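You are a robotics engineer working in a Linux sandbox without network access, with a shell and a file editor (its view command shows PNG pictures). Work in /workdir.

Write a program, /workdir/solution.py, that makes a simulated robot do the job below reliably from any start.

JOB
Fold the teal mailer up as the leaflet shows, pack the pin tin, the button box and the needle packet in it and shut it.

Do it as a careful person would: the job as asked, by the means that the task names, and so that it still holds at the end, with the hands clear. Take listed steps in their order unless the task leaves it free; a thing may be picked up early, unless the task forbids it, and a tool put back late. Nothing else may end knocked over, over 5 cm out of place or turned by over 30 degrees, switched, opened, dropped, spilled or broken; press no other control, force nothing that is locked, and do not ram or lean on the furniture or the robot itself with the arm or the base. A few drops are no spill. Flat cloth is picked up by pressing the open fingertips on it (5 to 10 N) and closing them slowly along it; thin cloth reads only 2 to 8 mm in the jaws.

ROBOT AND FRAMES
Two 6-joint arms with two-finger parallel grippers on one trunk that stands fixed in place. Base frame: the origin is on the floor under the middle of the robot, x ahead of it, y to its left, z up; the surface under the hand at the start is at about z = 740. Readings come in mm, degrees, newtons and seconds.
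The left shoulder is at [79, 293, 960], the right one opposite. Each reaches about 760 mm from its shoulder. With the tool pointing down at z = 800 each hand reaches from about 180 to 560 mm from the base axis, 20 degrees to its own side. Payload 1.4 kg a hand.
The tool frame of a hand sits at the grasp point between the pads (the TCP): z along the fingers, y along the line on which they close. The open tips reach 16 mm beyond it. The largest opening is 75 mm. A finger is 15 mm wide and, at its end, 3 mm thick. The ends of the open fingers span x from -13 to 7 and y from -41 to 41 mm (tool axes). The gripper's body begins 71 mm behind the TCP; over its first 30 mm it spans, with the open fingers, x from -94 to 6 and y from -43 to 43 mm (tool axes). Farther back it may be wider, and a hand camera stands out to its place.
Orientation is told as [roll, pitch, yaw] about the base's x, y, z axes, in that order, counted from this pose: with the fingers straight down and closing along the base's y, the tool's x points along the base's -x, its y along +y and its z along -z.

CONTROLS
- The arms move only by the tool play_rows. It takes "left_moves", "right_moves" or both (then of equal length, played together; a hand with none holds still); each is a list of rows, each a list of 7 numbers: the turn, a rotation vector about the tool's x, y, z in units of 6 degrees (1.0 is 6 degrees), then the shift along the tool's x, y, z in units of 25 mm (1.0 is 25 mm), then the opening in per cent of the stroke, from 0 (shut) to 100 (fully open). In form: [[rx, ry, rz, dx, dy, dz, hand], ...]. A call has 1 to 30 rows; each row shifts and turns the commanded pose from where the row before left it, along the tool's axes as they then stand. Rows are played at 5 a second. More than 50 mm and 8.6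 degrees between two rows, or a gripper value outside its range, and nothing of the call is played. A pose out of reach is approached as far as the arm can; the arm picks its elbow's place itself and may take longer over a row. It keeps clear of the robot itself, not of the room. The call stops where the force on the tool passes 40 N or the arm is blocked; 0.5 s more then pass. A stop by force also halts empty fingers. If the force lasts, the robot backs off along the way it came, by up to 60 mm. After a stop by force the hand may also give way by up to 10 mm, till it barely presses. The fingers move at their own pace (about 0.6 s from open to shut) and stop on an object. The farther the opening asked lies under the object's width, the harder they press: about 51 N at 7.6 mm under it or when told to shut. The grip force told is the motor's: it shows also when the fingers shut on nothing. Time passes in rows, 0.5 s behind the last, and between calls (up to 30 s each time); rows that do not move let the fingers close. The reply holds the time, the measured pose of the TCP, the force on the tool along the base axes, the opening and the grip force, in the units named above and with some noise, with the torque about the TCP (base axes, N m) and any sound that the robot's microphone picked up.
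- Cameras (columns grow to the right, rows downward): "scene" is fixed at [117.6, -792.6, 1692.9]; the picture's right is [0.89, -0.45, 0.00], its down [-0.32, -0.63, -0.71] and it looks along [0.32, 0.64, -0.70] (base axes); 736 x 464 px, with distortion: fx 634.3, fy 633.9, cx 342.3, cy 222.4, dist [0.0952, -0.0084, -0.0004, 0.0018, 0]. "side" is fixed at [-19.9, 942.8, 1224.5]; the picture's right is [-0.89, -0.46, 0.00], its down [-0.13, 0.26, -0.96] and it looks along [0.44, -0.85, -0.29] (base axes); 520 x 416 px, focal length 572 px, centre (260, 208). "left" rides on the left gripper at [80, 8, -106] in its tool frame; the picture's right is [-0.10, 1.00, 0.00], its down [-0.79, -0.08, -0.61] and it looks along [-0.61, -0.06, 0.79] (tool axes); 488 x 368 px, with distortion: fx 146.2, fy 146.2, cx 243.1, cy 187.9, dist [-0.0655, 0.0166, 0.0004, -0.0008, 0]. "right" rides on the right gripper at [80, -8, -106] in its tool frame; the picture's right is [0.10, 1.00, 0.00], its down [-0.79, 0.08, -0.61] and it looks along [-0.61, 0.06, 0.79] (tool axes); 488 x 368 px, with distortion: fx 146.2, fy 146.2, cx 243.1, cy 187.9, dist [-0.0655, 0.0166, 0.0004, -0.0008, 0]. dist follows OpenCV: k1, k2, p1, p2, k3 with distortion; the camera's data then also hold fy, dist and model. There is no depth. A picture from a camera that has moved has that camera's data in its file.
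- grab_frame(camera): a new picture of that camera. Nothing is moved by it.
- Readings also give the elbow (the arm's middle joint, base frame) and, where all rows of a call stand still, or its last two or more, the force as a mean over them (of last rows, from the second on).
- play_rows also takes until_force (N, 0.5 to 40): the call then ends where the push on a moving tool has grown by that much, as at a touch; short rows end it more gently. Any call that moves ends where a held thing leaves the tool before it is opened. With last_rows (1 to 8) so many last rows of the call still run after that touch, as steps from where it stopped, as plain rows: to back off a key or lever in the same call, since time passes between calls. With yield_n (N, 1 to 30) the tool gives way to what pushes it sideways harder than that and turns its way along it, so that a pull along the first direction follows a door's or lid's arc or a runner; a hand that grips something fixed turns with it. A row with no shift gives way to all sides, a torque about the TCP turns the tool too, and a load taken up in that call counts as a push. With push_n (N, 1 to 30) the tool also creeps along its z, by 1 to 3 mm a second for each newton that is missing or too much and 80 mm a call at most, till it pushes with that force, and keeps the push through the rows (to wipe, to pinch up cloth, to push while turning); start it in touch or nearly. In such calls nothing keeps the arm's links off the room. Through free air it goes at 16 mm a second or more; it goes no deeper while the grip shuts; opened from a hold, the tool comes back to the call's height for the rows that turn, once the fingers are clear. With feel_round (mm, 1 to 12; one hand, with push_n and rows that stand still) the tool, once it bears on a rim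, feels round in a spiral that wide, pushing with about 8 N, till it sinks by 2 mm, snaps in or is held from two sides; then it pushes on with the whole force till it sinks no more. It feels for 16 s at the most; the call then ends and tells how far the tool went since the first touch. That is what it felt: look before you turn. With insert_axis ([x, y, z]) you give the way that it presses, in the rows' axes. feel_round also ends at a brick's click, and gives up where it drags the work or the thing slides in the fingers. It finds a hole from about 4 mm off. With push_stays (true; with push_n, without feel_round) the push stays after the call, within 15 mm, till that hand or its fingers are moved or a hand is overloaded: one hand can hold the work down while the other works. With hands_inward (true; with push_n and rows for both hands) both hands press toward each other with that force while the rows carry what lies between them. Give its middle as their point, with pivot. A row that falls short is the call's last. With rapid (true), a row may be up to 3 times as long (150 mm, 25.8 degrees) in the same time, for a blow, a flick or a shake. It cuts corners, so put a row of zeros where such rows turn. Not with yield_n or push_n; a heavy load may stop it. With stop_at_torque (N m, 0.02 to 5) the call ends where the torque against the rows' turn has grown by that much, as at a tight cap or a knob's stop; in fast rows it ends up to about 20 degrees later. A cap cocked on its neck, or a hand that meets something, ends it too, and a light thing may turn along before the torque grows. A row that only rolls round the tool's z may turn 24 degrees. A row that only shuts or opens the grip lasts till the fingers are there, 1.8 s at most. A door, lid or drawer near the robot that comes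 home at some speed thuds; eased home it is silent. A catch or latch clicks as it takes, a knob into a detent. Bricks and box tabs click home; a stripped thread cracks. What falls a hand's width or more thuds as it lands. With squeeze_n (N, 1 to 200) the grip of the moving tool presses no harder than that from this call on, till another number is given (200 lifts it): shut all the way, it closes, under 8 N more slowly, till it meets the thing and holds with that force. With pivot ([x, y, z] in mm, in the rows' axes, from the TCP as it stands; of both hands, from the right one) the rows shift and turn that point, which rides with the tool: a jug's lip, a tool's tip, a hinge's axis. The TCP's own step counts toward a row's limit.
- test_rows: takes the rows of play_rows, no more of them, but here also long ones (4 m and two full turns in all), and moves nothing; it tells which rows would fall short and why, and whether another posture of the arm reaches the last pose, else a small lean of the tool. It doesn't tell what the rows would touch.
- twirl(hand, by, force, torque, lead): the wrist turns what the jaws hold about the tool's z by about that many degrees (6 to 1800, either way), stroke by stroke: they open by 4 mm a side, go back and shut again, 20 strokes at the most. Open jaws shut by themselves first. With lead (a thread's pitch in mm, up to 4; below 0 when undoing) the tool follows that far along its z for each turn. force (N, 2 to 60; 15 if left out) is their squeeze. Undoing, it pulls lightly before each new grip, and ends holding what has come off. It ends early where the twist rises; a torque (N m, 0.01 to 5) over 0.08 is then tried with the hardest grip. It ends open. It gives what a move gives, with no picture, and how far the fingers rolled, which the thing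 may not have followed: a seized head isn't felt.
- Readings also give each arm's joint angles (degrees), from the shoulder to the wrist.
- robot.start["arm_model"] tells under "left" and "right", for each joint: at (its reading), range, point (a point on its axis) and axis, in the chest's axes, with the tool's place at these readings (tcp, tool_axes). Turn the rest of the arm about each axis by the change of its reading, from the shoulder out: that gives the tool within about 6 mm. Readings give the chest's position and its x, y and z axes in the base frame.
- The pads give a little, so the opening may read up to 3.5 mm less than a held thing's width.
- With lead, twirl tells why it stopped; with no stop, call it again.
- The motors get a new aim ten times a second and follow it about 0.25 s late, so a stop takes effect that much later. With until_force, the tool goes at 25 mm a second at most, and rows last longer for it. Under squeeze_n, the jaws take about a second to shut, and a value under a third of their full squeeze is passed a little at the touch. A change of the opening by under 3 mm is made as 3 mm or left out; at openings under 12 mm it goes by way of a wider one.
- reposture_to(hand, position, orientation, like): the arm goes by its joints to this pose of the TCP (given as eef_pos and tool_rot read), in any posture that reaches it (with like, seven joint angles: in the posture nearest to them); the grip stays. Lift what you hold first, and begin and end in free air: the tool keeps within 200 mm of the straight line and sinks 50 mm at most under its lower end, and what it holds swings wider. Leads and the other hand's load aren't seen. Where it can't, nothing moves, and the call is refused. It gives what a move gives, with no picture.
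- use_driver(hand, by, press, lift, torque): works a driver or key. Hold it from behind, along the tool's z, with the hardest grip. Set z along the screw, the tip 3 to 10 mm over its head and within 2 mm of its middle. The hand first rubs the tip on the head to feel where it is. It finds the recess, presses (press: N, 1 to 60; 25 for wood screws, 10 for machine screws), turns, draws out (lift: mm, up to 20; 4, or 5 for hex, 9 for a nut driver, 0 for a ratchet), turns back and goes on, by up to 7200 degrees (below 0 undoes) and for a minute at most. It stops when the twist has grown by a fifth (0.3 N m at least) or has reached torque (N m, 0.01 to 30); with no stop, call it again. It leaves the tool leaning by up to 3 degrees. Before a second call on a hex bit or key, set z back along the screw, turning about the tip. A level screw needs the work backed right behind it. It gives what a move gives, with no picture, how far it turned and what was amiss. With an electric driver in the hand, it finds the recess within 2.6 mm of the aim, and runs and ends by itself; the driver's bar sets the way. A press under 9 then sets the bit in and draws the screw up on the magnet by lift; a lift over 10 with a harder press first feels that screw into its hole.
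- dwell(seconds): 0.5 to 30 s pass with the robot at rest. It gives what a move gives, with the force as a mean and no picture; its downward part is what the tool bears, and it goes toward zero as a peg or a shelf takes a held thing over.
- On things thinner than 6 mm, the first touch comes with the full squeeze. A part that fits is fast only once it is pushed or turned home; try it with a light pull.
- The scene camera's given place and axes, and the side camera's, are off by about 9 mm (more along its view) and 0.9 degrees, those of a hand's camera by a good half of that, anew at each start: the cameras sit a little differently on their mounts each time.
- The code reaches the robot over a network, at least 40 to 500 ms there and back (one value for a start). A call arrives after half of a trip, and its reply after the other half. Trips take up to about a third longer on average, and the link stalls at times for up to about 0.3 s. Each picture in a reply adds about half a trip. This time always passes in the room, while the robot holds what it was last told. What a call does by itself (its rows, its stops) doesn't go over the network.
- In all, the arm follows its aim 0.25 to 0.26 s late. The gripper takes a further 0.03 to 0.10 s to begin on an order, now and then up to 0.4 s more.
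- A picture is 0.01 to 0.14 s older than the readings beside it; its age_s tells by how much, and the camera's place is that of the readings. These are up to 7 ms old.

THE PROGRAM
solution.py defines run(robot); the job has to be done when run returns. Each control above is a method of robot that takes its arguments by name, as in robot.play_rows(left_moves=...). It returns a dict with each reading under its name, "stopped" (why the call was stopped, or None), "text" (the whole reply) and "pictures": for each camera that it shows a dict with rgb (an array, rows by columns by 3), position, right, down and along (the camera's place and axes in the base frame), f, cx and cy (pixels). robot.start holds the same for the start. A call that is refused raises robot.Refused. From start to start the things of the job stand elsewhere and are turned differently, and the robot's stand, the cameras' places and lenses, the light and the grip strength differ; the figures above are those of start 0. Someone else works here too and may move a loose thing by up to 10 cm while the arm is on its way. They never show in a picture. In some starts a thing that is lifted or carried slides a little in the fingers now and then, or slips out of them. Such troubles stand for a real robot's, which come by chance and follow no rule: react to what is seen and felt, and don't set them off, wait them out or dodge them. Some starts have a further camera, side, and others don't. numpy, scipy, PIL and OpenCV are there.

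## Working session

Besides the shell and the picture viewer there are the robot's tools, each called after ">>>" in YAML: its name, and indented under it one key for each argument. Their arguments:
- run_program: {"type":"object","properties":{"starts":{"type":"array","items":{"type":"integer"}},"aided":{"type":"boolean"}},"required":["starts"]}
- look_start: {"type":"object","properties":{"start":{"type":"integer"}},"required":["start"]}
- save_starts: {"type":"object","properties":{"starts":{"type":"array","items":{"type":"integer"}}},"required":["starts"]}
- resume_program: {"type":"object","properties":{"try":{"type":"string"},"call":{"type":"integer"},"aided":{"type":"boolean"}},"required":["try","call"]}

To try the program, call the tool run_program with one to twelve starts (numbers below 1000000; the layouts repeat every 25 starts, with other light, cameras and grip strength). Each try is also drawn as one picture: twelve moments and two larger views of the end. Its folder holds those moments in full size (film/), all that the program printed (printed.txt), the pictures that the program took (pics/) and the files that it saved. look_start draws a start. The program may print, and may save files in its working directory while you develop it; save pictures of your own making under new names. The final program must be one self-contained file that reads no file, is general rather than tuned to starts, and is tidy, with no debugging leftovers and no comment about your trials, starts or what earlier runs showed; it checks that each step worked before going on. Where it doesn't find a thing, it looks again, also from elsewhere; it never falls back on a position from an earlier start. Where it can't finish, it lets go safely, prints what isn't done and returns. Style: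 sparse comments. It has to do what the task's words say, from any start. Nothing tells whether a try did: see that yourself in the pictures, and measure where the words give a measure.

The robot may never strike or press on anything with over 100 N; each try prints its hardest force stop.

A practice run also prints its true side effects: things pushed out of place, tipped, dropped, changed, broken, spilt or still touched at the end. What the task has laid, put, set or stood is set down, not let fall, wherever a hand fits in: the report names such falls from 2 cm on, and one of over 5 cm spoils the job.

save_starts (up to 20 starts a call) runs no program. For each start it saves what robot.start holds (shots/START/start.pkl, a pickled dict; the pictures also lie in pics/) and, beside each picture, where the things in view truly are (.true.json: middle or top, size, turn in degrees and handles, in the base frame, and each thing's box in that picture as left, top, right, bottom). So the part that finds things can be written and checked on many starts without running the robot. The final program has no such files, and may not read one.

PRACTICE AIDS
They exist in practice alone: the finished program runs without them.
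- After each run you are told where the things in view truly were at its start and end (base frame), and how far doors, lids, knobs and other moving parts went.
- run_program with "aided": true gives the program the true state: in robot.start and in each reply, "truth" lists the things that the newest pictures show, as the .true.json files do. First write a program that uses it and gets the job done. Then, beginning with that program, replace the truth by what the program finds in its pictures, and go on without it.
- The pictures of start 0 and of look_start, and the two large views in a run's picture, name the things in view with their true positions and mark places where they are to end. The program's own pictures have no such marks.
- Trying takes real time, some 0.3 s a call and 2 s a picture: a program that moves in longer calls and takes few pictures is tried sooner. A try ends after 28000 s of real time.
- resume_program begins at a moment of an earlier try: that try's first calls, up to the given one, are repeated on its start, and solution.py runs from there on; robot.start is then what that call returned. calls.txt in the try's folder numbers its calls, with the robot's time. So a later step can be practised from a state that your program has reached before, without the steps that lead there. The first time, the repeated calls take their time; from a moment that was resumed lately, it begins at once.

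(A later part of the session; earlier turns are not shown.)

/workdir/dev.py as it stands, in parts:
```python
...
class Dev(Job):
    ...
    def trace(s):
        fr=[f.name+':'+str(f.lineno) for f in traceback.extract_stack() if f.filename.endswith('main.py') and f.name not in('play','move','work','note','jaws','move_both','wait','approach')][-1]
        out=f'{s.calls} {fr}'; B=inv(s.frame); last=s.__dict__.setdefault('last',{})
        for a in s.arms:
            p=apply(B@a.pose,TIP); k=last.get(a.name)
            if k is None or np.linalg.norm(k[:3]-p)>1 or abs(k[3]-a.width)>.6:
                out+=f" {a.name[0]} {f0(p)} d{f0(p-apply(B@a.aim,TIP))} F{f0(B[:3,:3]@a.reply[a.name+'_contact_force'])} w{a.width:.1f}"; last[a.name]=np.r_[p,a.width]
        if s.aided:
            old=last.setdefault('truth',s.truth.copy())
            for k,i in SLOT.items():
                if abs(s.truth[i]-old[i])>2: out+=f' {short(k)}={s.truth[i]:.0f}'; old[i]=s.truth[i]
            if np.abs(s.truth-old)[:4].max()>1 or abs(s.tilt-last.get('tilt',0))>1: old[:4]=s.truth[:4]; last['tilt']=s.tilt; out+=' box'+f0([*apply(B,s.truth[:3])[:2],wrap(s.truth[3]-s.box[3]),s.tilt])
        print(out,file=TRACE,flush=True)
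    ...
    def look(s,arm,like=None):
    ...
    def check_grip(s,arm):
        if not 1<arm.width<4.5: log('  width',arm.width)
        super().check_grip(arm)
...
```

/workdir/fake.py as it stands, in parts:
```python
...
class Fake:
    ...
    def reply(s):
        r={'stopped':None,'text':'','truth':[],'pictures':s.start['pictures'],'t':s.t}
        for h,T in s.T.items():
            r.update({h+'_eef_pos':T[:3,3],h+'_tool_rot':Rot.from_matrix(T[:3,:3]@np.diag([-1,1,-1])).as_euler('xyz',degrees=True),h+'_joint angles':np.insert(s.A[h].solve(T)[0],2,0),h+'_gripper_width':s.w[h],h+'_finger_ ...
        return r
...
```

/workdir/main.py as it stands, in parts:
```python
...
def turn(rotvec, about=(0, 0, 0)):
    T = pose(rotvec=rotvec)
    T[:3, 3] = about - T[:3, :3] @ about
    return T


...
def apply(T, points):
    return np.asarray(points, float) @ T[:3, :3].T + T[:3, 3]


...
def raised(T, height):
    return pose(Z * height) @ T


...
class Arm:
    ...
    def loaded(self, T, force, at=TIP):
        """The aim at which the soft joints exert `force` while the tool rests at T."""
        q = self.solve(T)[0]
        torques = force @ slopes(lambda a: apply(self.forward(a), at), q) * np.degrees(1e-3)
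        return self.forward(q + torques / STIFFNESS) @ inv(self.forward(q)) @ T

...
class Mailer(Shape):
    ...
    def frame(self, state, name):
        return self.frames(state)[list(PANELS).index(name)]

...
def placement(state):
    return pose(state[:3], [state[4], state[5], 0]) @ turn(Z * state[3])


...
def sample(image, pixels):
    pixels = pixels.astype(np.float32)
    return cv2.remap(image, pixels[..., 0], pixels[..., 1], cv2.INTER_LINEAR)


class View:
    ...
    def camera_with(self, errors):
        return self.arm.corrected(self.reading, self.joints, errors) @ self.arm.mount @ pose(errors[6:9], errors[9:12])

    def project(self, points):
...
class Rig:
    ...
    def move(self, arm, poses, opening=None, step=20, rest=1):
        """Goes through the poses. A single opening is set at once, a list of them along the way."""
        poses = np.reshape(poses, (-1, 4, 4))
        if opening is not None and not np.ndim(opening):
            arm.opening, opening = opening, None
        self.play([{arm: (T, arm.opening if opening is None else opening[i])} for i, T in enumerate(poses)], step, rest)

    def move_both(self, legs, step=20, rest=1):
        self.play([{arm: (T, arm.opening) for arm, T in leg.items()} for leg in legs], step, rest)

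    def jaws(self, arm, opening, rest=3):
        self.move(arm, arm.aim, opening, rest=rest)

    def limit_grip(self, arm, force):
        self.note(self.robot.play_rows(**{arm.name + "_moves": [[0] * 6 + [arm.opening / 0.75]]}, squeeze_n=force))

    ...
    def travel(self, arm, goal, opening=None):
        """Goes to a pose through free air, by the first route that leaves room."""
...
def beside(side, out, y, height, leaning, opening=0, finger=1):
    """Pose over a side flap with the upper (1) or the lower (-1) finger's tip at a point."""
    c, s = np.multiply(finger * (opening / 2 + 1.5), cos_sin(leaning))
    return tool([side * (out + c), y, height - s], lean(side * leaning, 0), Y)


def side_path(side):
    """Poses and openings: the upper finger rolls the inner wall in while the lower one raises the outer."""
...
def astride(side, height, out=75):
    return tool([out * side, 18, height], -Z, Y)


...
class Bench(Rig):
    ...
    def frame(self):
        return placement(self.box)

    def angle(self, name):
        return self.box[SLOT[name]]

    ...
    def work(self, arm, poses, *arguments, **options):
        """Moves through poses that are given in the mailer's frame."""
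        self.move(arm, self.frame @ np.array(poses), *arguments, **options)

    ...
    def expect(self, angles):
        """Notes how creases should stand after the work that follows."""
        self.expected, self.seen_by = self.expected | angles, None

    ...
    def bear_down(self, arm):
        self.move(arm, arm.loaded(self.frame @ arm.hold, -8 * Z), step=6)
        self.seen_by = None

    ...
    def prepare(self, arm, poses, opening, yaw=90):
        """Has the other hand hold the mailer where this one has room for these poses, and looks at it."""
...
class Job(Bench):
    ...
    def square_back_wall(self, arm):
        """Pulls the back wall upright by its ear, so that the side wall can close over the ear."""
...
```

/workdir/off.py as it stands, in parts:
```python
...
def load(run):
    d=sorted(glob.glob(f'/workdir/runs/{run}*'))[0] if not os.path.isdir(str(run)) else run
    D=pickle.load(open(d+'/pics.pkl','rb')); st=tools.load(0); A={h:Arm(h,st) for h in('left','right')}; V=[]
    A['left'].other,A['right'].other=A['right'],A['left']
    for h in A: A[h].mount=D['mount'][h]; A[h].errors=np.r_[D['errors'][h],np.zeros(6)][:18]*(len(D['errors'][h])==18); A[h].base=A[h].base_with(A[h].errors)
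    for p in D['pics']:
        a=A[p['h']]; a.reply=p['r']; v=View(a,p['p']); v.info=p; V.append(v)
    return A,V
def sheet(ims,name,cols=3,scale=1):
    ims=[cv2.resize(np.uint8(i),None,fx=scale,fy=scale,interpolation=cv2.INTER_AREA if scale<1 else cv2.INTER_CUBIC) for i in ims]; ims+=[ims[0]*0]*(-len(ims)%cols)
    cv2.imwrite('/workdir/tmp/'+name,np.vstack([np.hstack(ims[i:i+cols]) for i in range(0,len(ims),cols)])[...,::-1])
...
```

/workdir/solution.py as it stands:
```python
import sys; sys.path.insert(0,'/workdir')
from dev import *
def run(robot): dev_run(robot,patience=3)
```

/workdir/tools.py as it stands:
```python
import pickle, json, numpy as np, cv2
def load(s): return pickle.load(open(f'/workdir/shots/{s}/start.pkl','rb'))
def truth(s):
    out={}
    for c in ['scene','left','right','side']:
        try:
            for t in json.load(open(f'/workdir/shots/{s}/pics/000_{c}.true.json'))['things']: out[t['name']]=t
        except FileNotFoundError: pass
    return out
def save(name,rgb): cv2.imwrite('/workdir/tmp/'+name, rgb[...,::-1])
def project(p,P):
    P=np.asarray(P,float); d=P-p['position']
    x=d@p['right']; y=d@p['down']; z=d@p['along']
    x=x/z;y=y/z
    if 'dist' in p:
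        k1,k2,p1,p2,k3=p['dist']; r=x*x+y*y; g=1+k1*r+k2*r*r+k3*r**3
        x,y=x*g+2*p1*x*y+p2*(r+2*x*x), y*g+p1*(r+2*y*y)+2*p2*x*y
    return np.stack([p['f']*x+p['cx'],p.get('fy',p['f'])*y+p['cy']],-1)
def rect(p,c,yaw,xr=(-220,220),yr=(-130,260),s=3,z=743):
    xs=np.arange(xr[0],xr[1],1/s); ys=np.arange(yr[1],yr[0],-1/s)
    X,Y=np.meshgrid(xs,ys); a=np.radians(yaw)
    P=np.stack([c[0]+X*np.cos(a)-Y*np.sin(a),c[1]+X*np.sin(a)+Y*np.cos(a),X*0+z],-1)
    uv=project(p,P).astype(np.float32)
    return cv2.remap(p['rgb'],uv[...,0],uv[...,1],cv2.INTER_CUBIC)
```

```bash
cd /workdir && ./trc 068_start32 280 345 | cut -c1-170
```

```text
280 square_back_wall:1586 l 84,24,20 d-2,5,12 F-4,0,17 w3.9 r -25,-44,33 d12,2,10 F0,-1,11 w2.5 back=85
281 square_back_wall:1587 l 82,23,24 d7,1,1 F-4,0,0 w3.9
282 square_back_wall:1588 l 75,21,24 d-0,-2,-1 F-2,-2,-1 w25.9 r -24,-45,32 d12,1,9 F0,0,11 w2.5
283 square_back_wall:1589 l 76,21,114 d1,-3,-1 F1,0,0 w25.9
284 travel:810 l -27,18,216 d0,0,-4 F-3,-3,1 w25.9
286 travel:810 l 212,-17,66 d1,-2,1 F-1,-0,1 w0.0 r -25,-49,32 d12,2,9 F-1,-1,10 w2.5
287 fold_side:1603 l 211,-15,63 d-0,-0,-2 F1,2,0 w0.0 r -24,-48,74 d1,1,-1 F-0,-1,-1 w2.5 front=64 back=83 box-2,-2,0,22
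288 fold_side:1604 l 179,-14,1 d2,1,-4 F1,0,1 w0.0 r -26,-47,74 d-1,1,-1 F-0,0,-0 w2.5
289 fold_side:1605 l 175,-13,16 d3,-3,-4 F1,-1,-1 w0.0 r -24,-46,35 d1,3,0 F-2,-0,3 w2.5 front=86 owal+=10 wtop+=8 iwal+=7 box-1,3,0,1
290 bear_down:1291 r -26,-46,32 d9,-1,9 F-1,2,9 w2.5
291 fold_side:1608 l 74,16,60 d2,-2,-4 F4,1,1 w52.5 bear+=92 owal+=91 wtop+=21 iwal+=12
292 fold_side:1609 l 66,15,25 d1,-3,-1 F-2,-2,2 w27.8 wtop+=87 iwal+=62
293 lock_side:1621 l 72,14,14 d-3,-4,-2 F-4,-2,1 w27.6 bear+=89 iwal+=74
294 lock_side:1622 l 74,13,15 d-1,-5,-1 F-2,-2,0 w16.8 fear+=89 wtop+=70 iwal+=105
295 limit_grip:730
296 lock_side:1624 l 75,13,15 d-0,-5,-1 F1,1,-1 w8.8 iwal+=109
297 lock_side:1625 l 76,14,11 d-2,-2,10 F-1,-2,21 w8.8
298 lock_side:1627 l 75,14,14 d0,-4,2 F0,-0,-0 w24.9 wtop+=73 iwal+=106
299 limit_grip:730
300 lock_side:1629 l 75,15,79 d0,-3,-1 F1,-0,-0 w24.9
301 lock_side:1632 l 72,17,77 d-0,-1,-3 F3,3,0 w0.0
302 lock_side:1634 l 72,18,62 d-0,0,-2 F-1,0,1 w0.0
303 lock_side:1635 l 72,17,53 d-4,3,10 F0,-2,19 w0.0 back=88 wtop+=95 iwal+=85
304 lock_side:1636 l 69,16,82 d-3,-2,2 F-3,-3,-0 w0.0
305 travel:810 l -4,-26,218 d1,-2,-1 F-2,-2,0 w0.0
307 let_go:1296 l -7,-25,220 d-1,0,1 F2,2,-0 w0.0 r -24,-45,36 d3,1,1 F-0,-2,-1 w2.5 box1,4,1,1
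308 let_go:1297 r -24,-44,36 d3,2,1 F-0,-1,-1 w29.5
309 let_go:1298 r -97,-49,117 d-0,-3,3 F-1,2,-1 w29.5
310 travel:810 r -242,73,164 d0,-1,1 F-1,-1,-1 w29.5
311 travel:810 l 13,69,211 d-2,-2,-3 F3,1,-2 w0.0
312 travel:810
314 travel:810 l 28,-48,126 d2,-1,1 F1,0,1 w30.0 r -239,71,165 d0,0,1 F-0,-1,-0 w29.5
315 take_wall:1280 l 27,-47,32 d1,-1,-3 F0,1,1 w30.0
316 grip_card:1262 l 25,-47,36 d-1,-0,1 F0,1,0 w2.5 front=89
317 bear_down:1291 l 27,-45,31 d-16,-8,16 F2,1,12 w2.5
318 carry:1305 l 23,-47,38 d-3,-0,3 F1,1,-2 w2.5 box-0,-1,0,0
319 carry:1306 l 119,-49,35 d-1,-1,0 F-1,-2,-1 w2.5 box92,-2,2,0
320 bear_down:1291 l 28,-46,31 d-13,-9,13 F-1,-0,12 w2.5 r -328,86,165 d0,0,1 F-1,-1,0 w29.5
321 travel:810 r 44,44,228 d3,-1,-3 F-1,3,-1 w29.5
323 travel:810 l 25,-47,31 d-13,-8,13 F0,-1,9 w2.5 r -212,-13,65 d-1,2,-0 F-0,1,1 w0.0
324 fold_side:1603 l 26,-48,66 d1,-1,1 F-1,0,-1 w2.5 r -211,-15,64 d-0,-0,-0 F1,2,1 w0.0 box1,-0,0,1
325 fold_side:1604 r -177,-13,4 d0,2,-1 F-1,-0,-0 w0.0
326 fold_side:1605 l 25,-47,35 d1,0,-0 F-0,1,1 w2.5 r -175,-10,17 d-3,-0,-2 F-1,-1,-2 w0.0 owal-=12 wtop-=6 iwal-=6
327 bear_down:1291 l 27,-46,31 d-12,-8,13 F1,2,11 w2.5 box1,2,0,0
328 fold_side:1608 r -73,19,65 d-1,1,1 F-3,-1,-1 w50.2 owal-=90 wtop-=18 iwal-=12
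329 fold_side:1609 r -65,19,25 d-0,1,-1 F-0,0,3 w27.9 wtop-=99 iwal-=47
330 lock_side:1621 r -70,19,16 d5,1,-0 F2,-1,5 w28.1 iwal-=58
331 lock_side:1622 r -69,19,16 d6,1,-0 F-1,0,6 w18.1 wtop-=84 iwal-=82
332 limit_grip:730
333 lock_side:1624
334 lock_side:1625 r -69,20,9 d7,4,6 F1,-1,18 w19.6
335 lock_side:1627 r -70,18,11 d5,-0,-1 F2,0,-1 w24.8
336 limit_grip:730
337 lock_side:1629 r -75,19,79 d0,1,-1 F1,0,-1 w24.8 owal-=51 wtop-=55 iwal-=47
338 lock_side:1632 r -62,20,78 d2,2,-2 F-1,2,1 w0.0
339 lock_side:1634 r -66,19,61 d-1,1,-3 F-0,1,2 w0.0 owal-=44 wtop-=64 iwal-=54
340 lock_side:1635 r -65,20,55 d2,6,8 F-0,-0,20 w0.0 wtop-=56 iwal-=67
341 lock_side:1636 r -63,19,80 d2,1,-0 F-1,-1,-0 w0.0 iwal-=47
342 lock_side:1632 r -60,19,79 d2,1,-1 F-1,1,-1 w0.0
343 lock_side:1634 r -62,18,62 d-0,-0,-2 F1,-0,1 w0.0
344 lock_side:1635 r -64,15,44 d0,1,-3 F0,-1,1 w0.0 owal-=42
345 lock_side:1636 r -61,18,80 d1,-0,-0 F0,-1,-1 w0.0
```

```bash
cd /workdir && python3 - <<'E'
s=open('dev.py').read()
s=s.replace("""if k is None or np.linalg.norm(k[:3]-p)>1 or abs(k[3]-a.width)>.6:""","""if k is None or np.linalg.norm(k[:3]-p)>1 or abs(k[3]-a.width)>.6 or (s.__dict__.get('verbose') is a):""")
s=s.replace("""w{a.width:.1f}"; last""","""w{a.width:.1f}"+(f" g{a.reply[a.name+'_finger_force']:.0f}" if 5<a.width<22 else ''); last""")
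s=s.replace("if abs(s.truth[i]-old[i])>2:","if abs(s.truth[i]-old[i])>(.9 if k[0]=='wall top' else 2):")
open('dev.py','w').write(s)
E
cat > exp.py <<'E'
from dev import *
class E1(Dev):
    def lock_side(s,arm,clicks):
        side=arm.side; s.verbose=arm
        s.work(arm,astride(side,16),step=4,rest=0)
        s.work(arm,3*[astride(side,16)],[22,17,9],rest=3)
        for squeeze in (4,8,14):
            s.limit_grip(arm,squeeze); s.jaws(arm,0,rest=5)
            T=arm.pose
            for a in (0,5,-5,5,-5,0):
                s.move(arm,arm.loaded(T@turn(Y*a),-18*Z),step=4)
            s.move(arm,arm.pose,step=4)
            if s.clicks>clicks: break
        s.work(arm,astride(side,12),25,rest=3)
        s.limit_grip(arm,200)
        s.work(arm,astride(side,80))
        raise KeyboardInterrupt
E
printf "import sys; sys.path.insert(0,'/workdir')\nfrom exp import *\ndef run(robot): dev_run(robot,('068_start27',11),patience=0,cls=E1)\n" > solution.py; python3 -c "import solution"; rm -f log.txt trace.txt; ./trc 068_start29 268 279 | cut -c1-150;  ./trc 068_start29 438 462 | cut -c1-170
```

```text
268 lock_side:1622 l 69,15,19 d-6,-3,3 F0,0,0 w17.4 fear+=90 iwal+=89
269 limit_grip:730
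270 lock_side:1624 l 73,15,19 d-2,-3,3 F1,2,0 w9.0 wtop+=70 iwal+=111
271 lock_side:1625 l 73,15,5 d-4,-2,4 F1,1,6 w9.3 wtop+=74 iwal+=106
272 lock_side:1627 l 73,17,15 d-2,-1,3 F-1,-1,-1 w25.4
273 limit_grip:730
274 lock_side:1629 l 74,17,83 d-1,-1,3 F1,1,-1 w25.4
275 lock_side:1632 l 67,19,81 d-3,1,1 F0,-0,0 w0.0
276 lock_side:1634 l 71,18,61 d1,0,-3 F0,2,0 w0.0
277 lock_side:1635 l 71,19,54 d-3,5,10 F1,-0,18 w0.0 wtop+=80 iwal+=99 box-1,-1,-0,0
278 lock_side:1636 l 68,19,80 d-1,1,0 F0,0,-1 w0.0
279 travel:810 l 7,6,187 d1,-1,2 F-2,-4,0 w0.0 back=88
438 fold_tuck:1722 l 37,58,164 d1,-1,-4 F1,2,-0 w22.0
439 travel:810 l 53,-18,193 d-2,-2,-0 F1,-0,-1 w22.0
441 travel:810 l 34,99,176 d2,1,-1 F1,-1,1 w71.6 r -22,-46,28 d6,-3,7 F-1,-1,9 w2.5
442 shut:1738 l 37,97,145 d4,-1,-2 F0,-0,1 w71.6
443 shut:1739 l 14,69,118 d4,-1,-2 F1,1,-0 w71.6
444 shut:1741 l 12,26,142 d2,2,-1 F1,2,-0 w71.6 back=91 lid=-9 box2,-2,0,2
445 shut:1742 l 9,30,124 d-1,-5,0 F2,1,1 w34.4 lid=1 tuck=120 box2,-2,0,0
446 let_go:1296 l 9,31,123 d-1,-3,-0 F-2,0,1 w32.5 r -24,-47,32 d-2,-1,-3 F1,-1,-2 w2.5 tuck=123
447 let_go:1297 r -24,-47,32 d-2,-1,-3 F-0,-1,-0 w30.4
448 let_go:1298 r -94,-47,116 d-2,-1,1 F-0,-2,0 w30.4
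449 travel:810 r -286,145,165 d1,2,2 F-0,-3,1 w30.4
450 shut:1744 l 10,-21,71 d0,2,-0 F2,2,2 w25.7 r -285,145,162 d1,2,-1 F-1,-1,0 w30.4 lid=69 tuck=133
451 shut:1746 l 12,-31,74 d2,9,0 F-1,-1,2 w54.9 lid=64 tuck=105
452 shut:1747 l 10,-34,62 d0,11,6 F6,3,17 w55.2 lid=79 tuck=99
453 shut:1749 l 13,-32,58 d-13,4,16 F5,-1,26 w54.9 wwin+=96
454 shut:1750 l 10,-45,125 d0,-0,-0 F-1,-1,-1 w54.9 lid=41 tuck=86 wwin+=94 box2,-12,-4,0
455 shut:1751
456 travel:810 l 83,-47,170 d2,-1,-4 F1,2,0 w54.9
458 limit_grip:730 l 83,-29,170 d2,-1,-4 F1,2,-0 w54.9 r -295,142,162 d1,2,-1 F-0,0,-0 w30.4
459 withdraw:1763 l 84,-28,168 d1,1,-2 F0,3,-0 w68.8
460 travel:810 l 292,22,166 d1,3,2 F-1,-2,0 w68.8
461 limit_grip:730
462 withdraw:1763 l 291,19,165 d-0,0,1 F0,1,-0 w68.8 r -293,143,161 d1,1,-1 F-1,0,0 w44.3
```

>>> resume_program:
  try: "068_start27"
  call: 247
  aided: true

```text
start 27: the program ran to its end; ended at 708 s after 54 calls; force stops 0; side effects: parcel front is still touched; picture: runs/069_start27/film.png
truly, at the start (base frame, mm): teal mailer middle [488.0, -218.0, 741.0], turned -116.0 degrees; pin tin middle [430.0, -30.0, 748.0], turned 82.0 degrees; teal mailer inside top [492.0, -220.0, 743.0], turned -116.0 degrees; button box middle [529.0, 101.0, 748.0], turned 117.0 degrees; needle packet middle [673.0, 81.0, 748.0], turned 176.0 degrees; teal mailer right front ear middle [381.0, -271.0, 741.0], turned to -0.0 degrees (shut 90.0, open 0.0); teal mailer front wall middle [422.0, -185.0, 741.0], turned to 0.0 degrees (shut 90.0, open 0.0); teal mailer right outer wall middle [441.0, -313.0, 741.0], turned to -0.0 degrees (shut 90.0, open 0.0); teal mailer right wall top middle [427.0, -341.0, 741.0], turned to -0.0 degrees (shut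 90.0, open 0.0); teal mailer right inner wall middle [414.0, -368.0, 741.0], turned to -0.0 degrees (shut 90.0, open 0.0); teal mailer left front ear middle [465.0, -101.0, 741.0], turned to -0.0 degrees (shut 90.0, open 0.0); teal mailer right back ear middle [511.0, -335.0, 741.0], turned to 0.0 degrees (shut 90.0, open 0.0); teal mailer back wall middle [554.0, -251.0, 741.0], turned to -0.0 degrees (shut 90.0, open 0.0); teal mailer left outer wall middle [535.0, -123.0, 741.0], turned to -0.0 degrees (shut 90.0, open 0.0); teal mailer left wall top middle [548.0, -95.0, 741.0], turned to -0.0 degrees (shut 90.0, open 0.0); ribbon reel middle [404.0, -495.0, 778.0], turned 0.0 degrees
truly, at the end (base frame, mm): teal mailer middle [391.0, -135.0, 742.0], turned 92.0 degrees; pin tin middle [420.0, 187.0, 748.0], turned -180.0 degrees; teal mailer inside top [387.0, -135.0, 743.0], turned 92.0 degrees; button box middle [523.0, 187.0, 748.0], turned 179.0 degrees; needle packet middle [341.0, 189.0, 748.0], turned 180.0 degrees; teal mailer front wall middle [440.0, -133.0, 769.0], turned to 85.7 degrees (shut 90.0, open 0.0); teal mailer left front ear middle [423.0, -208.0, 769.0], turned to 90.1 degrees (shut 90.0, open 0.0); teal mailer right inner wall middle [388.0, -47.0, 802.0], turned to 67.6 degrees (shut 90.0, open 0.0); teal mailer right wall top middle [388.0, -22.0, 788.0], turned to 38.6 degrees (shut 90.0, open 0.0); teal mailer right back ear middle [356.0, -60.0, 771.0], turned to 87.9 degrees (shut 90.0, open 0.0); teal mailer right lid wing middle [296.0, -51.0, 825.0], turned to 0.2 degrees (shut 90.0, open 0.0); teal mailer right outer wall middle [388.0, -39.0, 763.0], turned to 51.6 degrees (shut 90.0, open 0.0); teal mailer right front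 ear middle [417.0, -58.0, 769.0], turned to 89.3 degrees (shut 90.0, open 0.0); teal mailer left back ear middle [361.0, -211.0, 771.0], turned to 88.4 degrees (shut 90.0, open 0.0); teal mailer left outer wall middle [395.0, -240.0, 742.0], turned to 0.5 degrees (shut 90.0, open 0.0); teal mailer lid middle [299.0, -138.0, 825.0], turned to -36.4 degrees (shut 90.0, open 0.0)
truly, parts that move: teal mailer right front ear turns from 90 (shut) to 0 (open) degrees: -0 at the start, -18.2 to 154.6 on the way, 89.3 at the end; teal mailer front wall turns from 90 (shut) to 0 (open) degrees: 0 at the start, -0.1 to 142.8 on the way, 85.7 at the end; teal mailer right outer wall turns from 90 (shut) to 0 (open) degrees: -0 at the start, -0 to 90.6 on the way, 51.6 at the end; teal mailer right wall top turns from 90 (shut) to 0 (open) degrees: -0 at the start, -0 to 71.5 on the way, 38.6 at the end; teal mailer right inner wall turns from 90 (shut) to 0 (open) degrees: -0 at the start, -0 to 113.9 on the way, 67.6 at the end; teal mailer left front ear turns from 90 (shut) to 0 (open) degrees: -0 at the start, -18.2 to 152 on the way, 90.1 at the end; teal mailer right back ear turns from 90 (shut) to 0 (open) degrees: 0 at the start, -13.5 to 148.9 on the way, 87.9 at the end; teal mailer back wall turns from 90 (shut) to 0 (open) degrees: -0 at the start, -0.1 to 147.1 on the way, 78.6 at the end
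```

```bash
cd /workdir; ./trc 069 266 320 | cut -c1-150
```

```text
266 fold_side:1605 l 173,-10,21 d1,-0,2 F-1,-2,-2 w0.0 r -27,-48,33 d-1,2,-1 F-1,2,1 w2.6 front=84 owal+=12 wtop+=8 iwal+=7 box-3,1,-0,1
267 bear_down:1291 r -29,-47,30 d7,0,7 F-1,-1,7 w2.6
268 fold_side:1608 l 71,18,66 d-1,0,2 F2,2,2 w50.4 bear+=91 owal+=91 wtop+=14 iwal+=11
269 fold_side:1609 l 62,16,32 d-2,-2,6 F-2,-1,3 w27.5 wtop+=72 iwal+=71
270 fold_side:1610 l 70,14,21 d-5,-4,5 F-4,-2,1 w27.5 iwal+=90
271 fold_side:1610 l 72,13,21 d-3,-5,5 F1,4,0 w12.8 g5 fear+=89 wtop+=67 iwal+=109
272 limit_grip:730 l 72,13,22 d-3,-5,6 F0,1,-1 w9.2 g6 wtop+=68 iwal+=112
273 fold_side:1610 l 73,13,22 d-2,-5,6 F1,0,-0 w9.2 g6
274 fold_side:1610 l 74,11,12 d-6,1,10 F1,2,9 w9.2 g7 wtop+=69
275 fold_side:1610 l 74,11,11 d-3,6,10 F-0,2,7 w9.2 g6
276 fold_side:1610 l 73,10,10 d-9,-3,6 F-3,-2,2 w9.2 g6
277 fold_side:1610 l 74,11,10 d-3,5,9 F-3,-0,5 w9.2 g6
278 fold_side:1610 l 74,10,9 d-9,-4,5 F-3,-2,2 w9.2 g6
279 fold_side:1610 l 74,10,8 d-6,0,6 F0,4,1 w9.2 g6
280 fold_side:1610 l 74,10,10 d-0,0,2 F1,3,0 w9.2 g6 r -27,-47,30 d8,0,7 F1,-1,5 w2.6 box-1,2,-0,0
281 limit_grip:730 l 74,10,10 d-0,-0,2 F2,3,-0 w9.2 g6
282 fold_side:1610 l 74,10,10 d-1,-0,2 F-1,3,-1 w9.2 g6
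283 fold_side:1610 l 75,9,3 d-6,2,12 F-1,2,9 w9.2 g6
284 fold_side:1610 l 76,7,3 d-2,5,14 F2,6,10 w9.2 g6 r -28,-48,30 d7,-1,7 F0,-3,4 w2.6 box-1,1,-1,2
285 fold_side:1610 l 75,8,1 d-9,-3,9 F-3,-2,5 w9.2 g7 wtop+=68 box-1,1,-1,0
286 fold_side:1610 l 76,6,1 d-2,3,12 F-2,2,12 w9.2 g6 box-1,-0,-2,2
287 fold_side:1610 l 74,8,1 d-9,-3,8 F-2,-2,5 w9.5 g6 box-0,-0,-2,0
288 fold_side:1610 l 76,7,-0 d-5,0,9 F0,2,6 w9.2 g6
289 fold_side:1610 l 75,7,2 d-1,0,2 F2,5,-2 w9.2 g6
290 limit_grip:730 l 75,7,2 d-1,0,2 F-3,-1,-2 w8.6 g32
291 fold_side:1610 l 75,7,2 d-1,0,2 F-3,-0,-2 w8.6 g32
292 fold_side:1610 l 76,8,-2 d-5,5,16 F-2,1,17 w8.6 g32
293 fold_side:1610 l 81,8,-3 d1,9,17 F-2,4,17 w8.6 g32 r -29,-50,29 d6,-2,6 F0,-3,4 w2.9 box-1,-1,-3,3
294 fold_side:1610 l 74,7,-2 d-11,-0,15 F3,2,11 w9.0 g34 wtop+=67 box-1,-2,-2,0
295 fold_side:1610 l 80,8,-3 d1,9,17 F0,5,17 w8.6 g33 r -29,-51,29 d6,-4,6 F1,-4,2 w2.9 box-1,-3,-3,2
296 fold_side:1610 l 73,6,-1 d-11,-1,15 F2,1,12 w9.0 g35 box-0,-3,-2,0
297 fold_side:1610 l 76,5,-2 d-5,2,16 F1,3,17 w8.6 g32
298 fold_side:1610 l 75,4,2 d-1,-0,4 F2,4,-3 w8.6 g33 r -28,-50,30 d7,-3,7 F1,-2,4 w2.6
299 fold_side:1610 l 68,13,16 d-7,-5,4 F-3,-3,-1 w24.6 wtop+=58 iwal+=103
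300 limit_grip:730 l 68,13,16 d-7,-5,4 F-3,-1,-1 w24.6
301 fold_side:1610 l 73,17,87 d-2,-1,7 F-1,1,-2 w24.6 r -28,-49,29 d7,-2,6 F1,-1,7 w2.6 lid=-36 bear+=88 owal+=52 wtop+=39 iwal+=68 box-2,-0,-0,0
```

```bash
cd /workdir && cat see.py; cat off.py | head -30; ls runs/069_start27 runs/069_start27/film runs/068_start27/pics | head -60
```

```text
from off import *
# see.py run idx... : picture with the estimate after it (yellow) and the truth (magenta), cropped round the mailer
A,V=load(sys.argv[1]); ims=[]
for i in map(int,sys.argv[2:]):
    v=V[i]; v.camera=v.camera_with(v.info['errors']); t=v.info['truth'].copy(); b=creased(v.info['box'],v.info['expected'])
    im=draw(v,MAILER,b,s=3); px=(v.project(MAILER.points(b))*3).clip(0,[1463,1103]); c=(px.min(0)+px.max(0))/2; r=min(550,max(200,(px.max(0)-px.min(0)).max()/2+40))
    ims+=[cv2.resize(cv2.getRectSubPix(im,(int(2*r),int(1.6*r)),tuple(np.clip(c,0,[1463,1103]))),(500,400),interpolation=cv2.INTER_AREA)]
    print(i,v.info['h'],f0(apply(inv(placement(v.info['box'])),v.camera[:3,3])))
sheet(ims,'see.png',cols=min(3,len(ims)))
import sys,os,glob,pickle; sys.path.insert(0,'/workdir'); os.chdir('/workdir/tmp')
from dev import *
import tools
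def load(run):
    d=sorted(glob.glob(f'/workdir/runs/{run}*'))[0] if not os.path.isdir(str(run)) else run
    D=pickle.load(open(d+'/pics.pkl','rb')); st=tools.load(0); A={h:Arm(h,st) for h in('left','right')}; V=[]
    A['left'].other,A['right'].other=A['right'],A['left']
    for h in A: A[h].mount=D['mount'][h]; A[h].errors=np.r_[D['errors'][h],np.zeros(6)][:18]*(len(D['errors'][h])==18); A[h].base=A[h].base_with(A[h].errors)
    for p in D['pics']:
        a=A[p['h']]; a.reply=p['r']; v=View(a,p['p']); v.info=p; V.append(v)
    return A,V
def sheet(ims,name,cols=3,scale=1):
    ims=[cv2.resize(np.uint8(i),None,fx=scale,fy=scale,interpolation=cv2.INTER_AREA if scale<1 else cv2.INTER_CUBIC) for i in ims]; ims+=[ims[0]*0]*(-len(ims)%cols)
    cv2.imwrite('/workdir/tmp/'+name,np.vstack([np.hstack(ims[i:i+cols]) for i in range(0,len(ims),cols)])[...,::-1])
def draw(v,shape,state,col=(255,255,0),im=None,s=1):
    im=cv2.resize(np.uint8(v.rgb),None,fx=s,fy=s,interpolation=cv2.INTER_CUBIC) if im is None else im
    m,px,ch=v.render(shape,state); px=(px+.5)*s-.5
    for i in ch: cv2.line(im,tuple(np.int32(px[i]*16)),tuple(np.int32(px[shape.next[i]]*16)),col,1,cv2.LINE_AA,4)
    return im

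def survey(run):
    A,V=load(run); g=Job.__new__(Job); g.arms=g.left,g.right=[A['left'],A['right']]; g.box=None; g.sightings=[]; g.rests=0; g.settle=lambda:None
    for v in V: v.camera=v.camera_with(v.arm.errors); g.sight_blank(v)
    for a in g.arms: a.tip_in_camera=find_fingertips(a,[v for v in V if v.arm is a])
    g.box=calibrate(g.arms,g.sightings)
    for v in V: v.camera=v.camera_with(v.arm.errors)
    return g,V
def saved(n):
    box,V=pickle.load(open(f'/workdir/tmp/sv_start{n}.pkl','rb')); out=[]
    for v in V:
runs/068_start27/pics:
000_left.json
000_left.png
000_right.json
000_right.png
000_scene.json
000_scene.png
000_side.json
000_side.png
003_right.json
003_right.png
004_left.json
004_left.png
009_right.json
009_right.png
011_right.json
011_right.png
014_right.json
014_right.png
016_right.json
016_right.png
019_right.json
019_right.png
022_right.json
022_right.png
026_left.json
026_left.png
028_left.json
028_left.png
032_left.json
032_left.png
035_left.json
035_left.png
037_left.json
037_left.png
040_left.json
040_left.png
043_left.json
043_left.png
045_left.json
045_left.png
047_left.json
047_left.png
061_left.json
061_left.png
075_left.json
075_left.png
090_left.json
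090_left.png
109_right.json
109_right.png
128_right.json
128_right.png
133_left.json
133_left.png
140_right.json
140_right.png
149_right.json
149_right.png
172_left.json
```

```bash
cd /workdir && cat > tmp/t30.py <<'E'
import sys; sys.path.insert(0,'/workdir')
from off import *
A,V=load('068_start27')
out=[]
g=np.stack(np.meshgrid(np.arange(40,210,.25),np.arange(-60,60,.25),[1.5]),-1)[:,:,0]
acc=[]
for v in V[:22]:
    t=v.info['truth']
    if v.info['box'] is None or abs(t[6:]).max()>1: continue
    v.camera=v.camera_with(v.arm.errors)
    f=Fit(MAILER,np.r_[t[:6],np.zeros(16)],np.r_[30,30,20,10,4,4,np.zeros(16)],[v])
    for sd in (1,-1):
        P=apply(placement(f.state),g*[sd,1,1]); px=v.project(P)
        d=np.linalg.norm(P[240,300]-v.camera[:3,3])
        if (px>0).all() and (px<[488,368]).all() and f.quality>.8: acc.append((d,sample(v.rgb,px)))
acc.sort(key=lambda a:a[0]); print([round(a[0]) for a in acc])
sheet([acc[0][1],np.median([a[1] for a in acc[:8]],0)],'see.png',2,.8)
E
python3 tmp/t30.py
```

```text
[247, 263, 274, 283, 313, 331, 340, 343, 347, 354, 366, 374, 375, 400, 404, 406, 409, 413, 414, 425, 438, 456, 472, 532, 587, 595, 604, 751]
```

View /workdir/tmp/see.png

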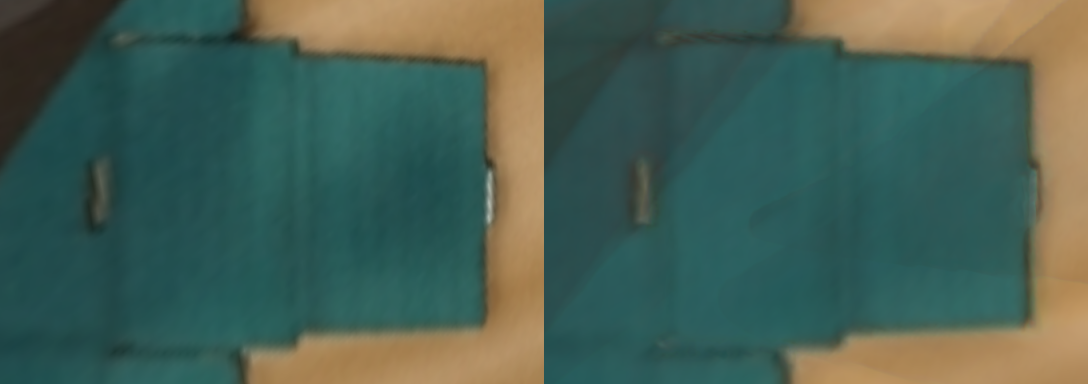

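```bash
cd /workdir && cat > tab.py <<'E'
import sys,glob,re
# sequence of true values of one crease through a run, tagged by the calling function
name=sys.argv[1]
for pat in sys.argv[2:]:
  for d in sorted(glob.glob(f'runs/{pat}*')):
    out=[];last=None
    for l in open(d+'/trace.txt'):
        m=re.search(' '+re.escape(name)+r'=(-?\d+)',l); f=l.split()[1].split(':')[0]
        if 'click' in l: out.append('CLICK')
        if m: out.append((f[:9]+':' if f!=last else '')+m[1]); last=f
    s=' '.join(out); i=s.find(' 1',s.find('push'))
    print(d[5:],s[max(0,s.find('fold_back',i)-8):][:230] if name=='back' else s[max(0,s.find('fold_fron',i)-8):][:260])
E
python3 tab.py back 066 067 068; python3 tab.py front 067 068
```

```text
066_start1 143 147 fold_back:149 87 start_fro:78 93 85 82 push:87 80 73 89 80 77 75 square_ba:85 fold_side:81 lock_side:88
066_start21 147 150 fold_back:153 89 start_fro:80 77 96 87
066_start8 143 146 fold_back:148 87 start_fro:78 94 86 83 grip_card:81 push:90 80 76 74 88 79 75 square_ba:73 83 fold_side:79
066_start9 144 148 fold_back:152 89 start_fro:79 71 91 86 84 push:89 80 75 87 82 77 square_ba:84 fold_side:82 lock_side:88 fold_wing:90
067_start14 fold_back:32 7 grip_card:3 withdraw:7 17 travel:9 grip_card:5 withdraw:7 18 travel:9 grip_card:4
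067_start3 143 146 fold_back:150 87 start_fro:78 81 97 88 84 81 push:88 80 76 73 92 80 75 square_ba:83 fold_side:80 travel:88 fold_wing:91 fold_tuck:88
067_start46 144 148 fold_back:84 start_fro:78 94 86 84 82 let_go:80 push:88 78 74 92 80 75 fold_ear:72 square_ba:83 fold_side:81 square_ba:87 84 fold_side:81 69 lock_side:93 80 88 travel:85 fold_side:81 71 lock_side:87 80 92 travel:85
067_start5 144 149 fold_back:152 89 start_fro:80 75 92 86 83 push:87 82 77 92 81 78 74 square_ba:84 fold_side:82 lock_side:87 travel:89 shut:91
068_start27 142 145 fold_back:147 87 start_fro:77 92 84 81 push:91 79 73 70 91 79 74 square_ba:84 fold_side:80 78 lock_side:75 fold_side:73
068_start29 142 146 fold_back:84 start_fro:78 74 93 84 81 push:87 80 76 fold_ear:73 push:92 79 74 71 square_ba:83 fold_side:80 travel:88 fold_wing:90 fold_tuck:88 shut:91
068_start31 143 147 fold_back:88 unpin:85 start_fro:78 73 90 83
068_start32 144 148 fold_back:151 91 start_fro:79 96 88 85 83 grip_card:81 push:86 81 75 88 83 77 square_ba:85 fold_side:83 lock_side:88
067_start14 
067_start3 138 140 fold_fron:84 fold_side:63 86 travel:88 bear_down:90
067_start46 139 141 fold_fron:84 bear_down:87 let_go:84 bear_down:86 fold_side:63 87 withdraw:84 bear_down:86 fold_side:62 86 63 87
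067_start5 142 144 fold_fron:147 87 carry:85 bear_down:87 fold_side:65 86 grip_card:89
068_start27 140 142 fold_fron:84 push:88 let_go:84 fold_side:63 84 62 86 62 86 63 88
068_start29 140 143 fold_fron:85 carry:88 let_go:86 fold_side:63 87 bear_down:89
068_start31 141 144 fold_fron:86
068_start32 141 144 fold_fron:86 grip_card:94 withdraw:87 carry:84 fold_side:64 86 grip_card:89
```

```bash
cd /workdir
cat > exp.py <<'E'
from dev import *
class E1(Dev):
    def fold_side(s,arm):
        side, holder, path = arm.side, arm.other, side_path(arm.side)
        under = [beside(side, 210, -15, 6, 45), beside(side, 176, -15, 6, 48)]
        folded = {("outer wall", side): 90, ("wall top", side): 87, ("inner wall", side): 92}
        clicks=s.clicks
        s.prepare(arm, [raised(under[0], 60), under[0], astride(side, 80)] + [T for T, _ in path[1::2]], 25)
        if s.angle("back") < 84 and s.angle(("outer wall", side)) < 10: s.square_back_wall(arm)
        s.travel(arm, s.frame @ raised(under[0], 60), 0)
        s.expect(folded | ({} if s.locked else {"back": 88}))
        s.work(holder, raised(holder.hold, 30 if s.locked else 40), step=8)
        s.work(arm, under, step=12)
        s.move_both([{holder: s.frame @ holder.hold, arm: s.frame @ path[0][0]}], step=8)
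        s.check_grip(holder); s.bear_down(holder)
        s.work(arm, *zip(*path[1:6]), step=10)
        s.verbose=arm
        def go(h,l,o,F=0):
            T=s.frame@beside(side,81,18,h,l,o,-1)
            s.move(arm,[arm.loaded(T,-F*Z)],[o],step=8 if not F else 4)
        for a in ((40,45,52),(38,33,48),(32,38,40),(26,46,35),(22,50,31),(22,50,31,10),(24,30,30),(24,15,28),(22,0,28)): go(*a)
        s.work(arm,astride(side,14),step=4,rest=0)
        s.work(arm,[astride(side,16),astride(side,18)],[22,16],step=4)
        s.jaws(arm,9,rest=7)
        s.move(arm,arm.loaded(s.frame@astride(side,8),-8*Z),step=3)
        s.work(arm,astride(side,10),25,rest=3)
        s.work(arm,astride(side,80))
        s.look(arm)
        raise KeyboardInterrupt
E
python3 -c "import solution"; rm -f log.txt trace.txt
```

```text
(no output)
```

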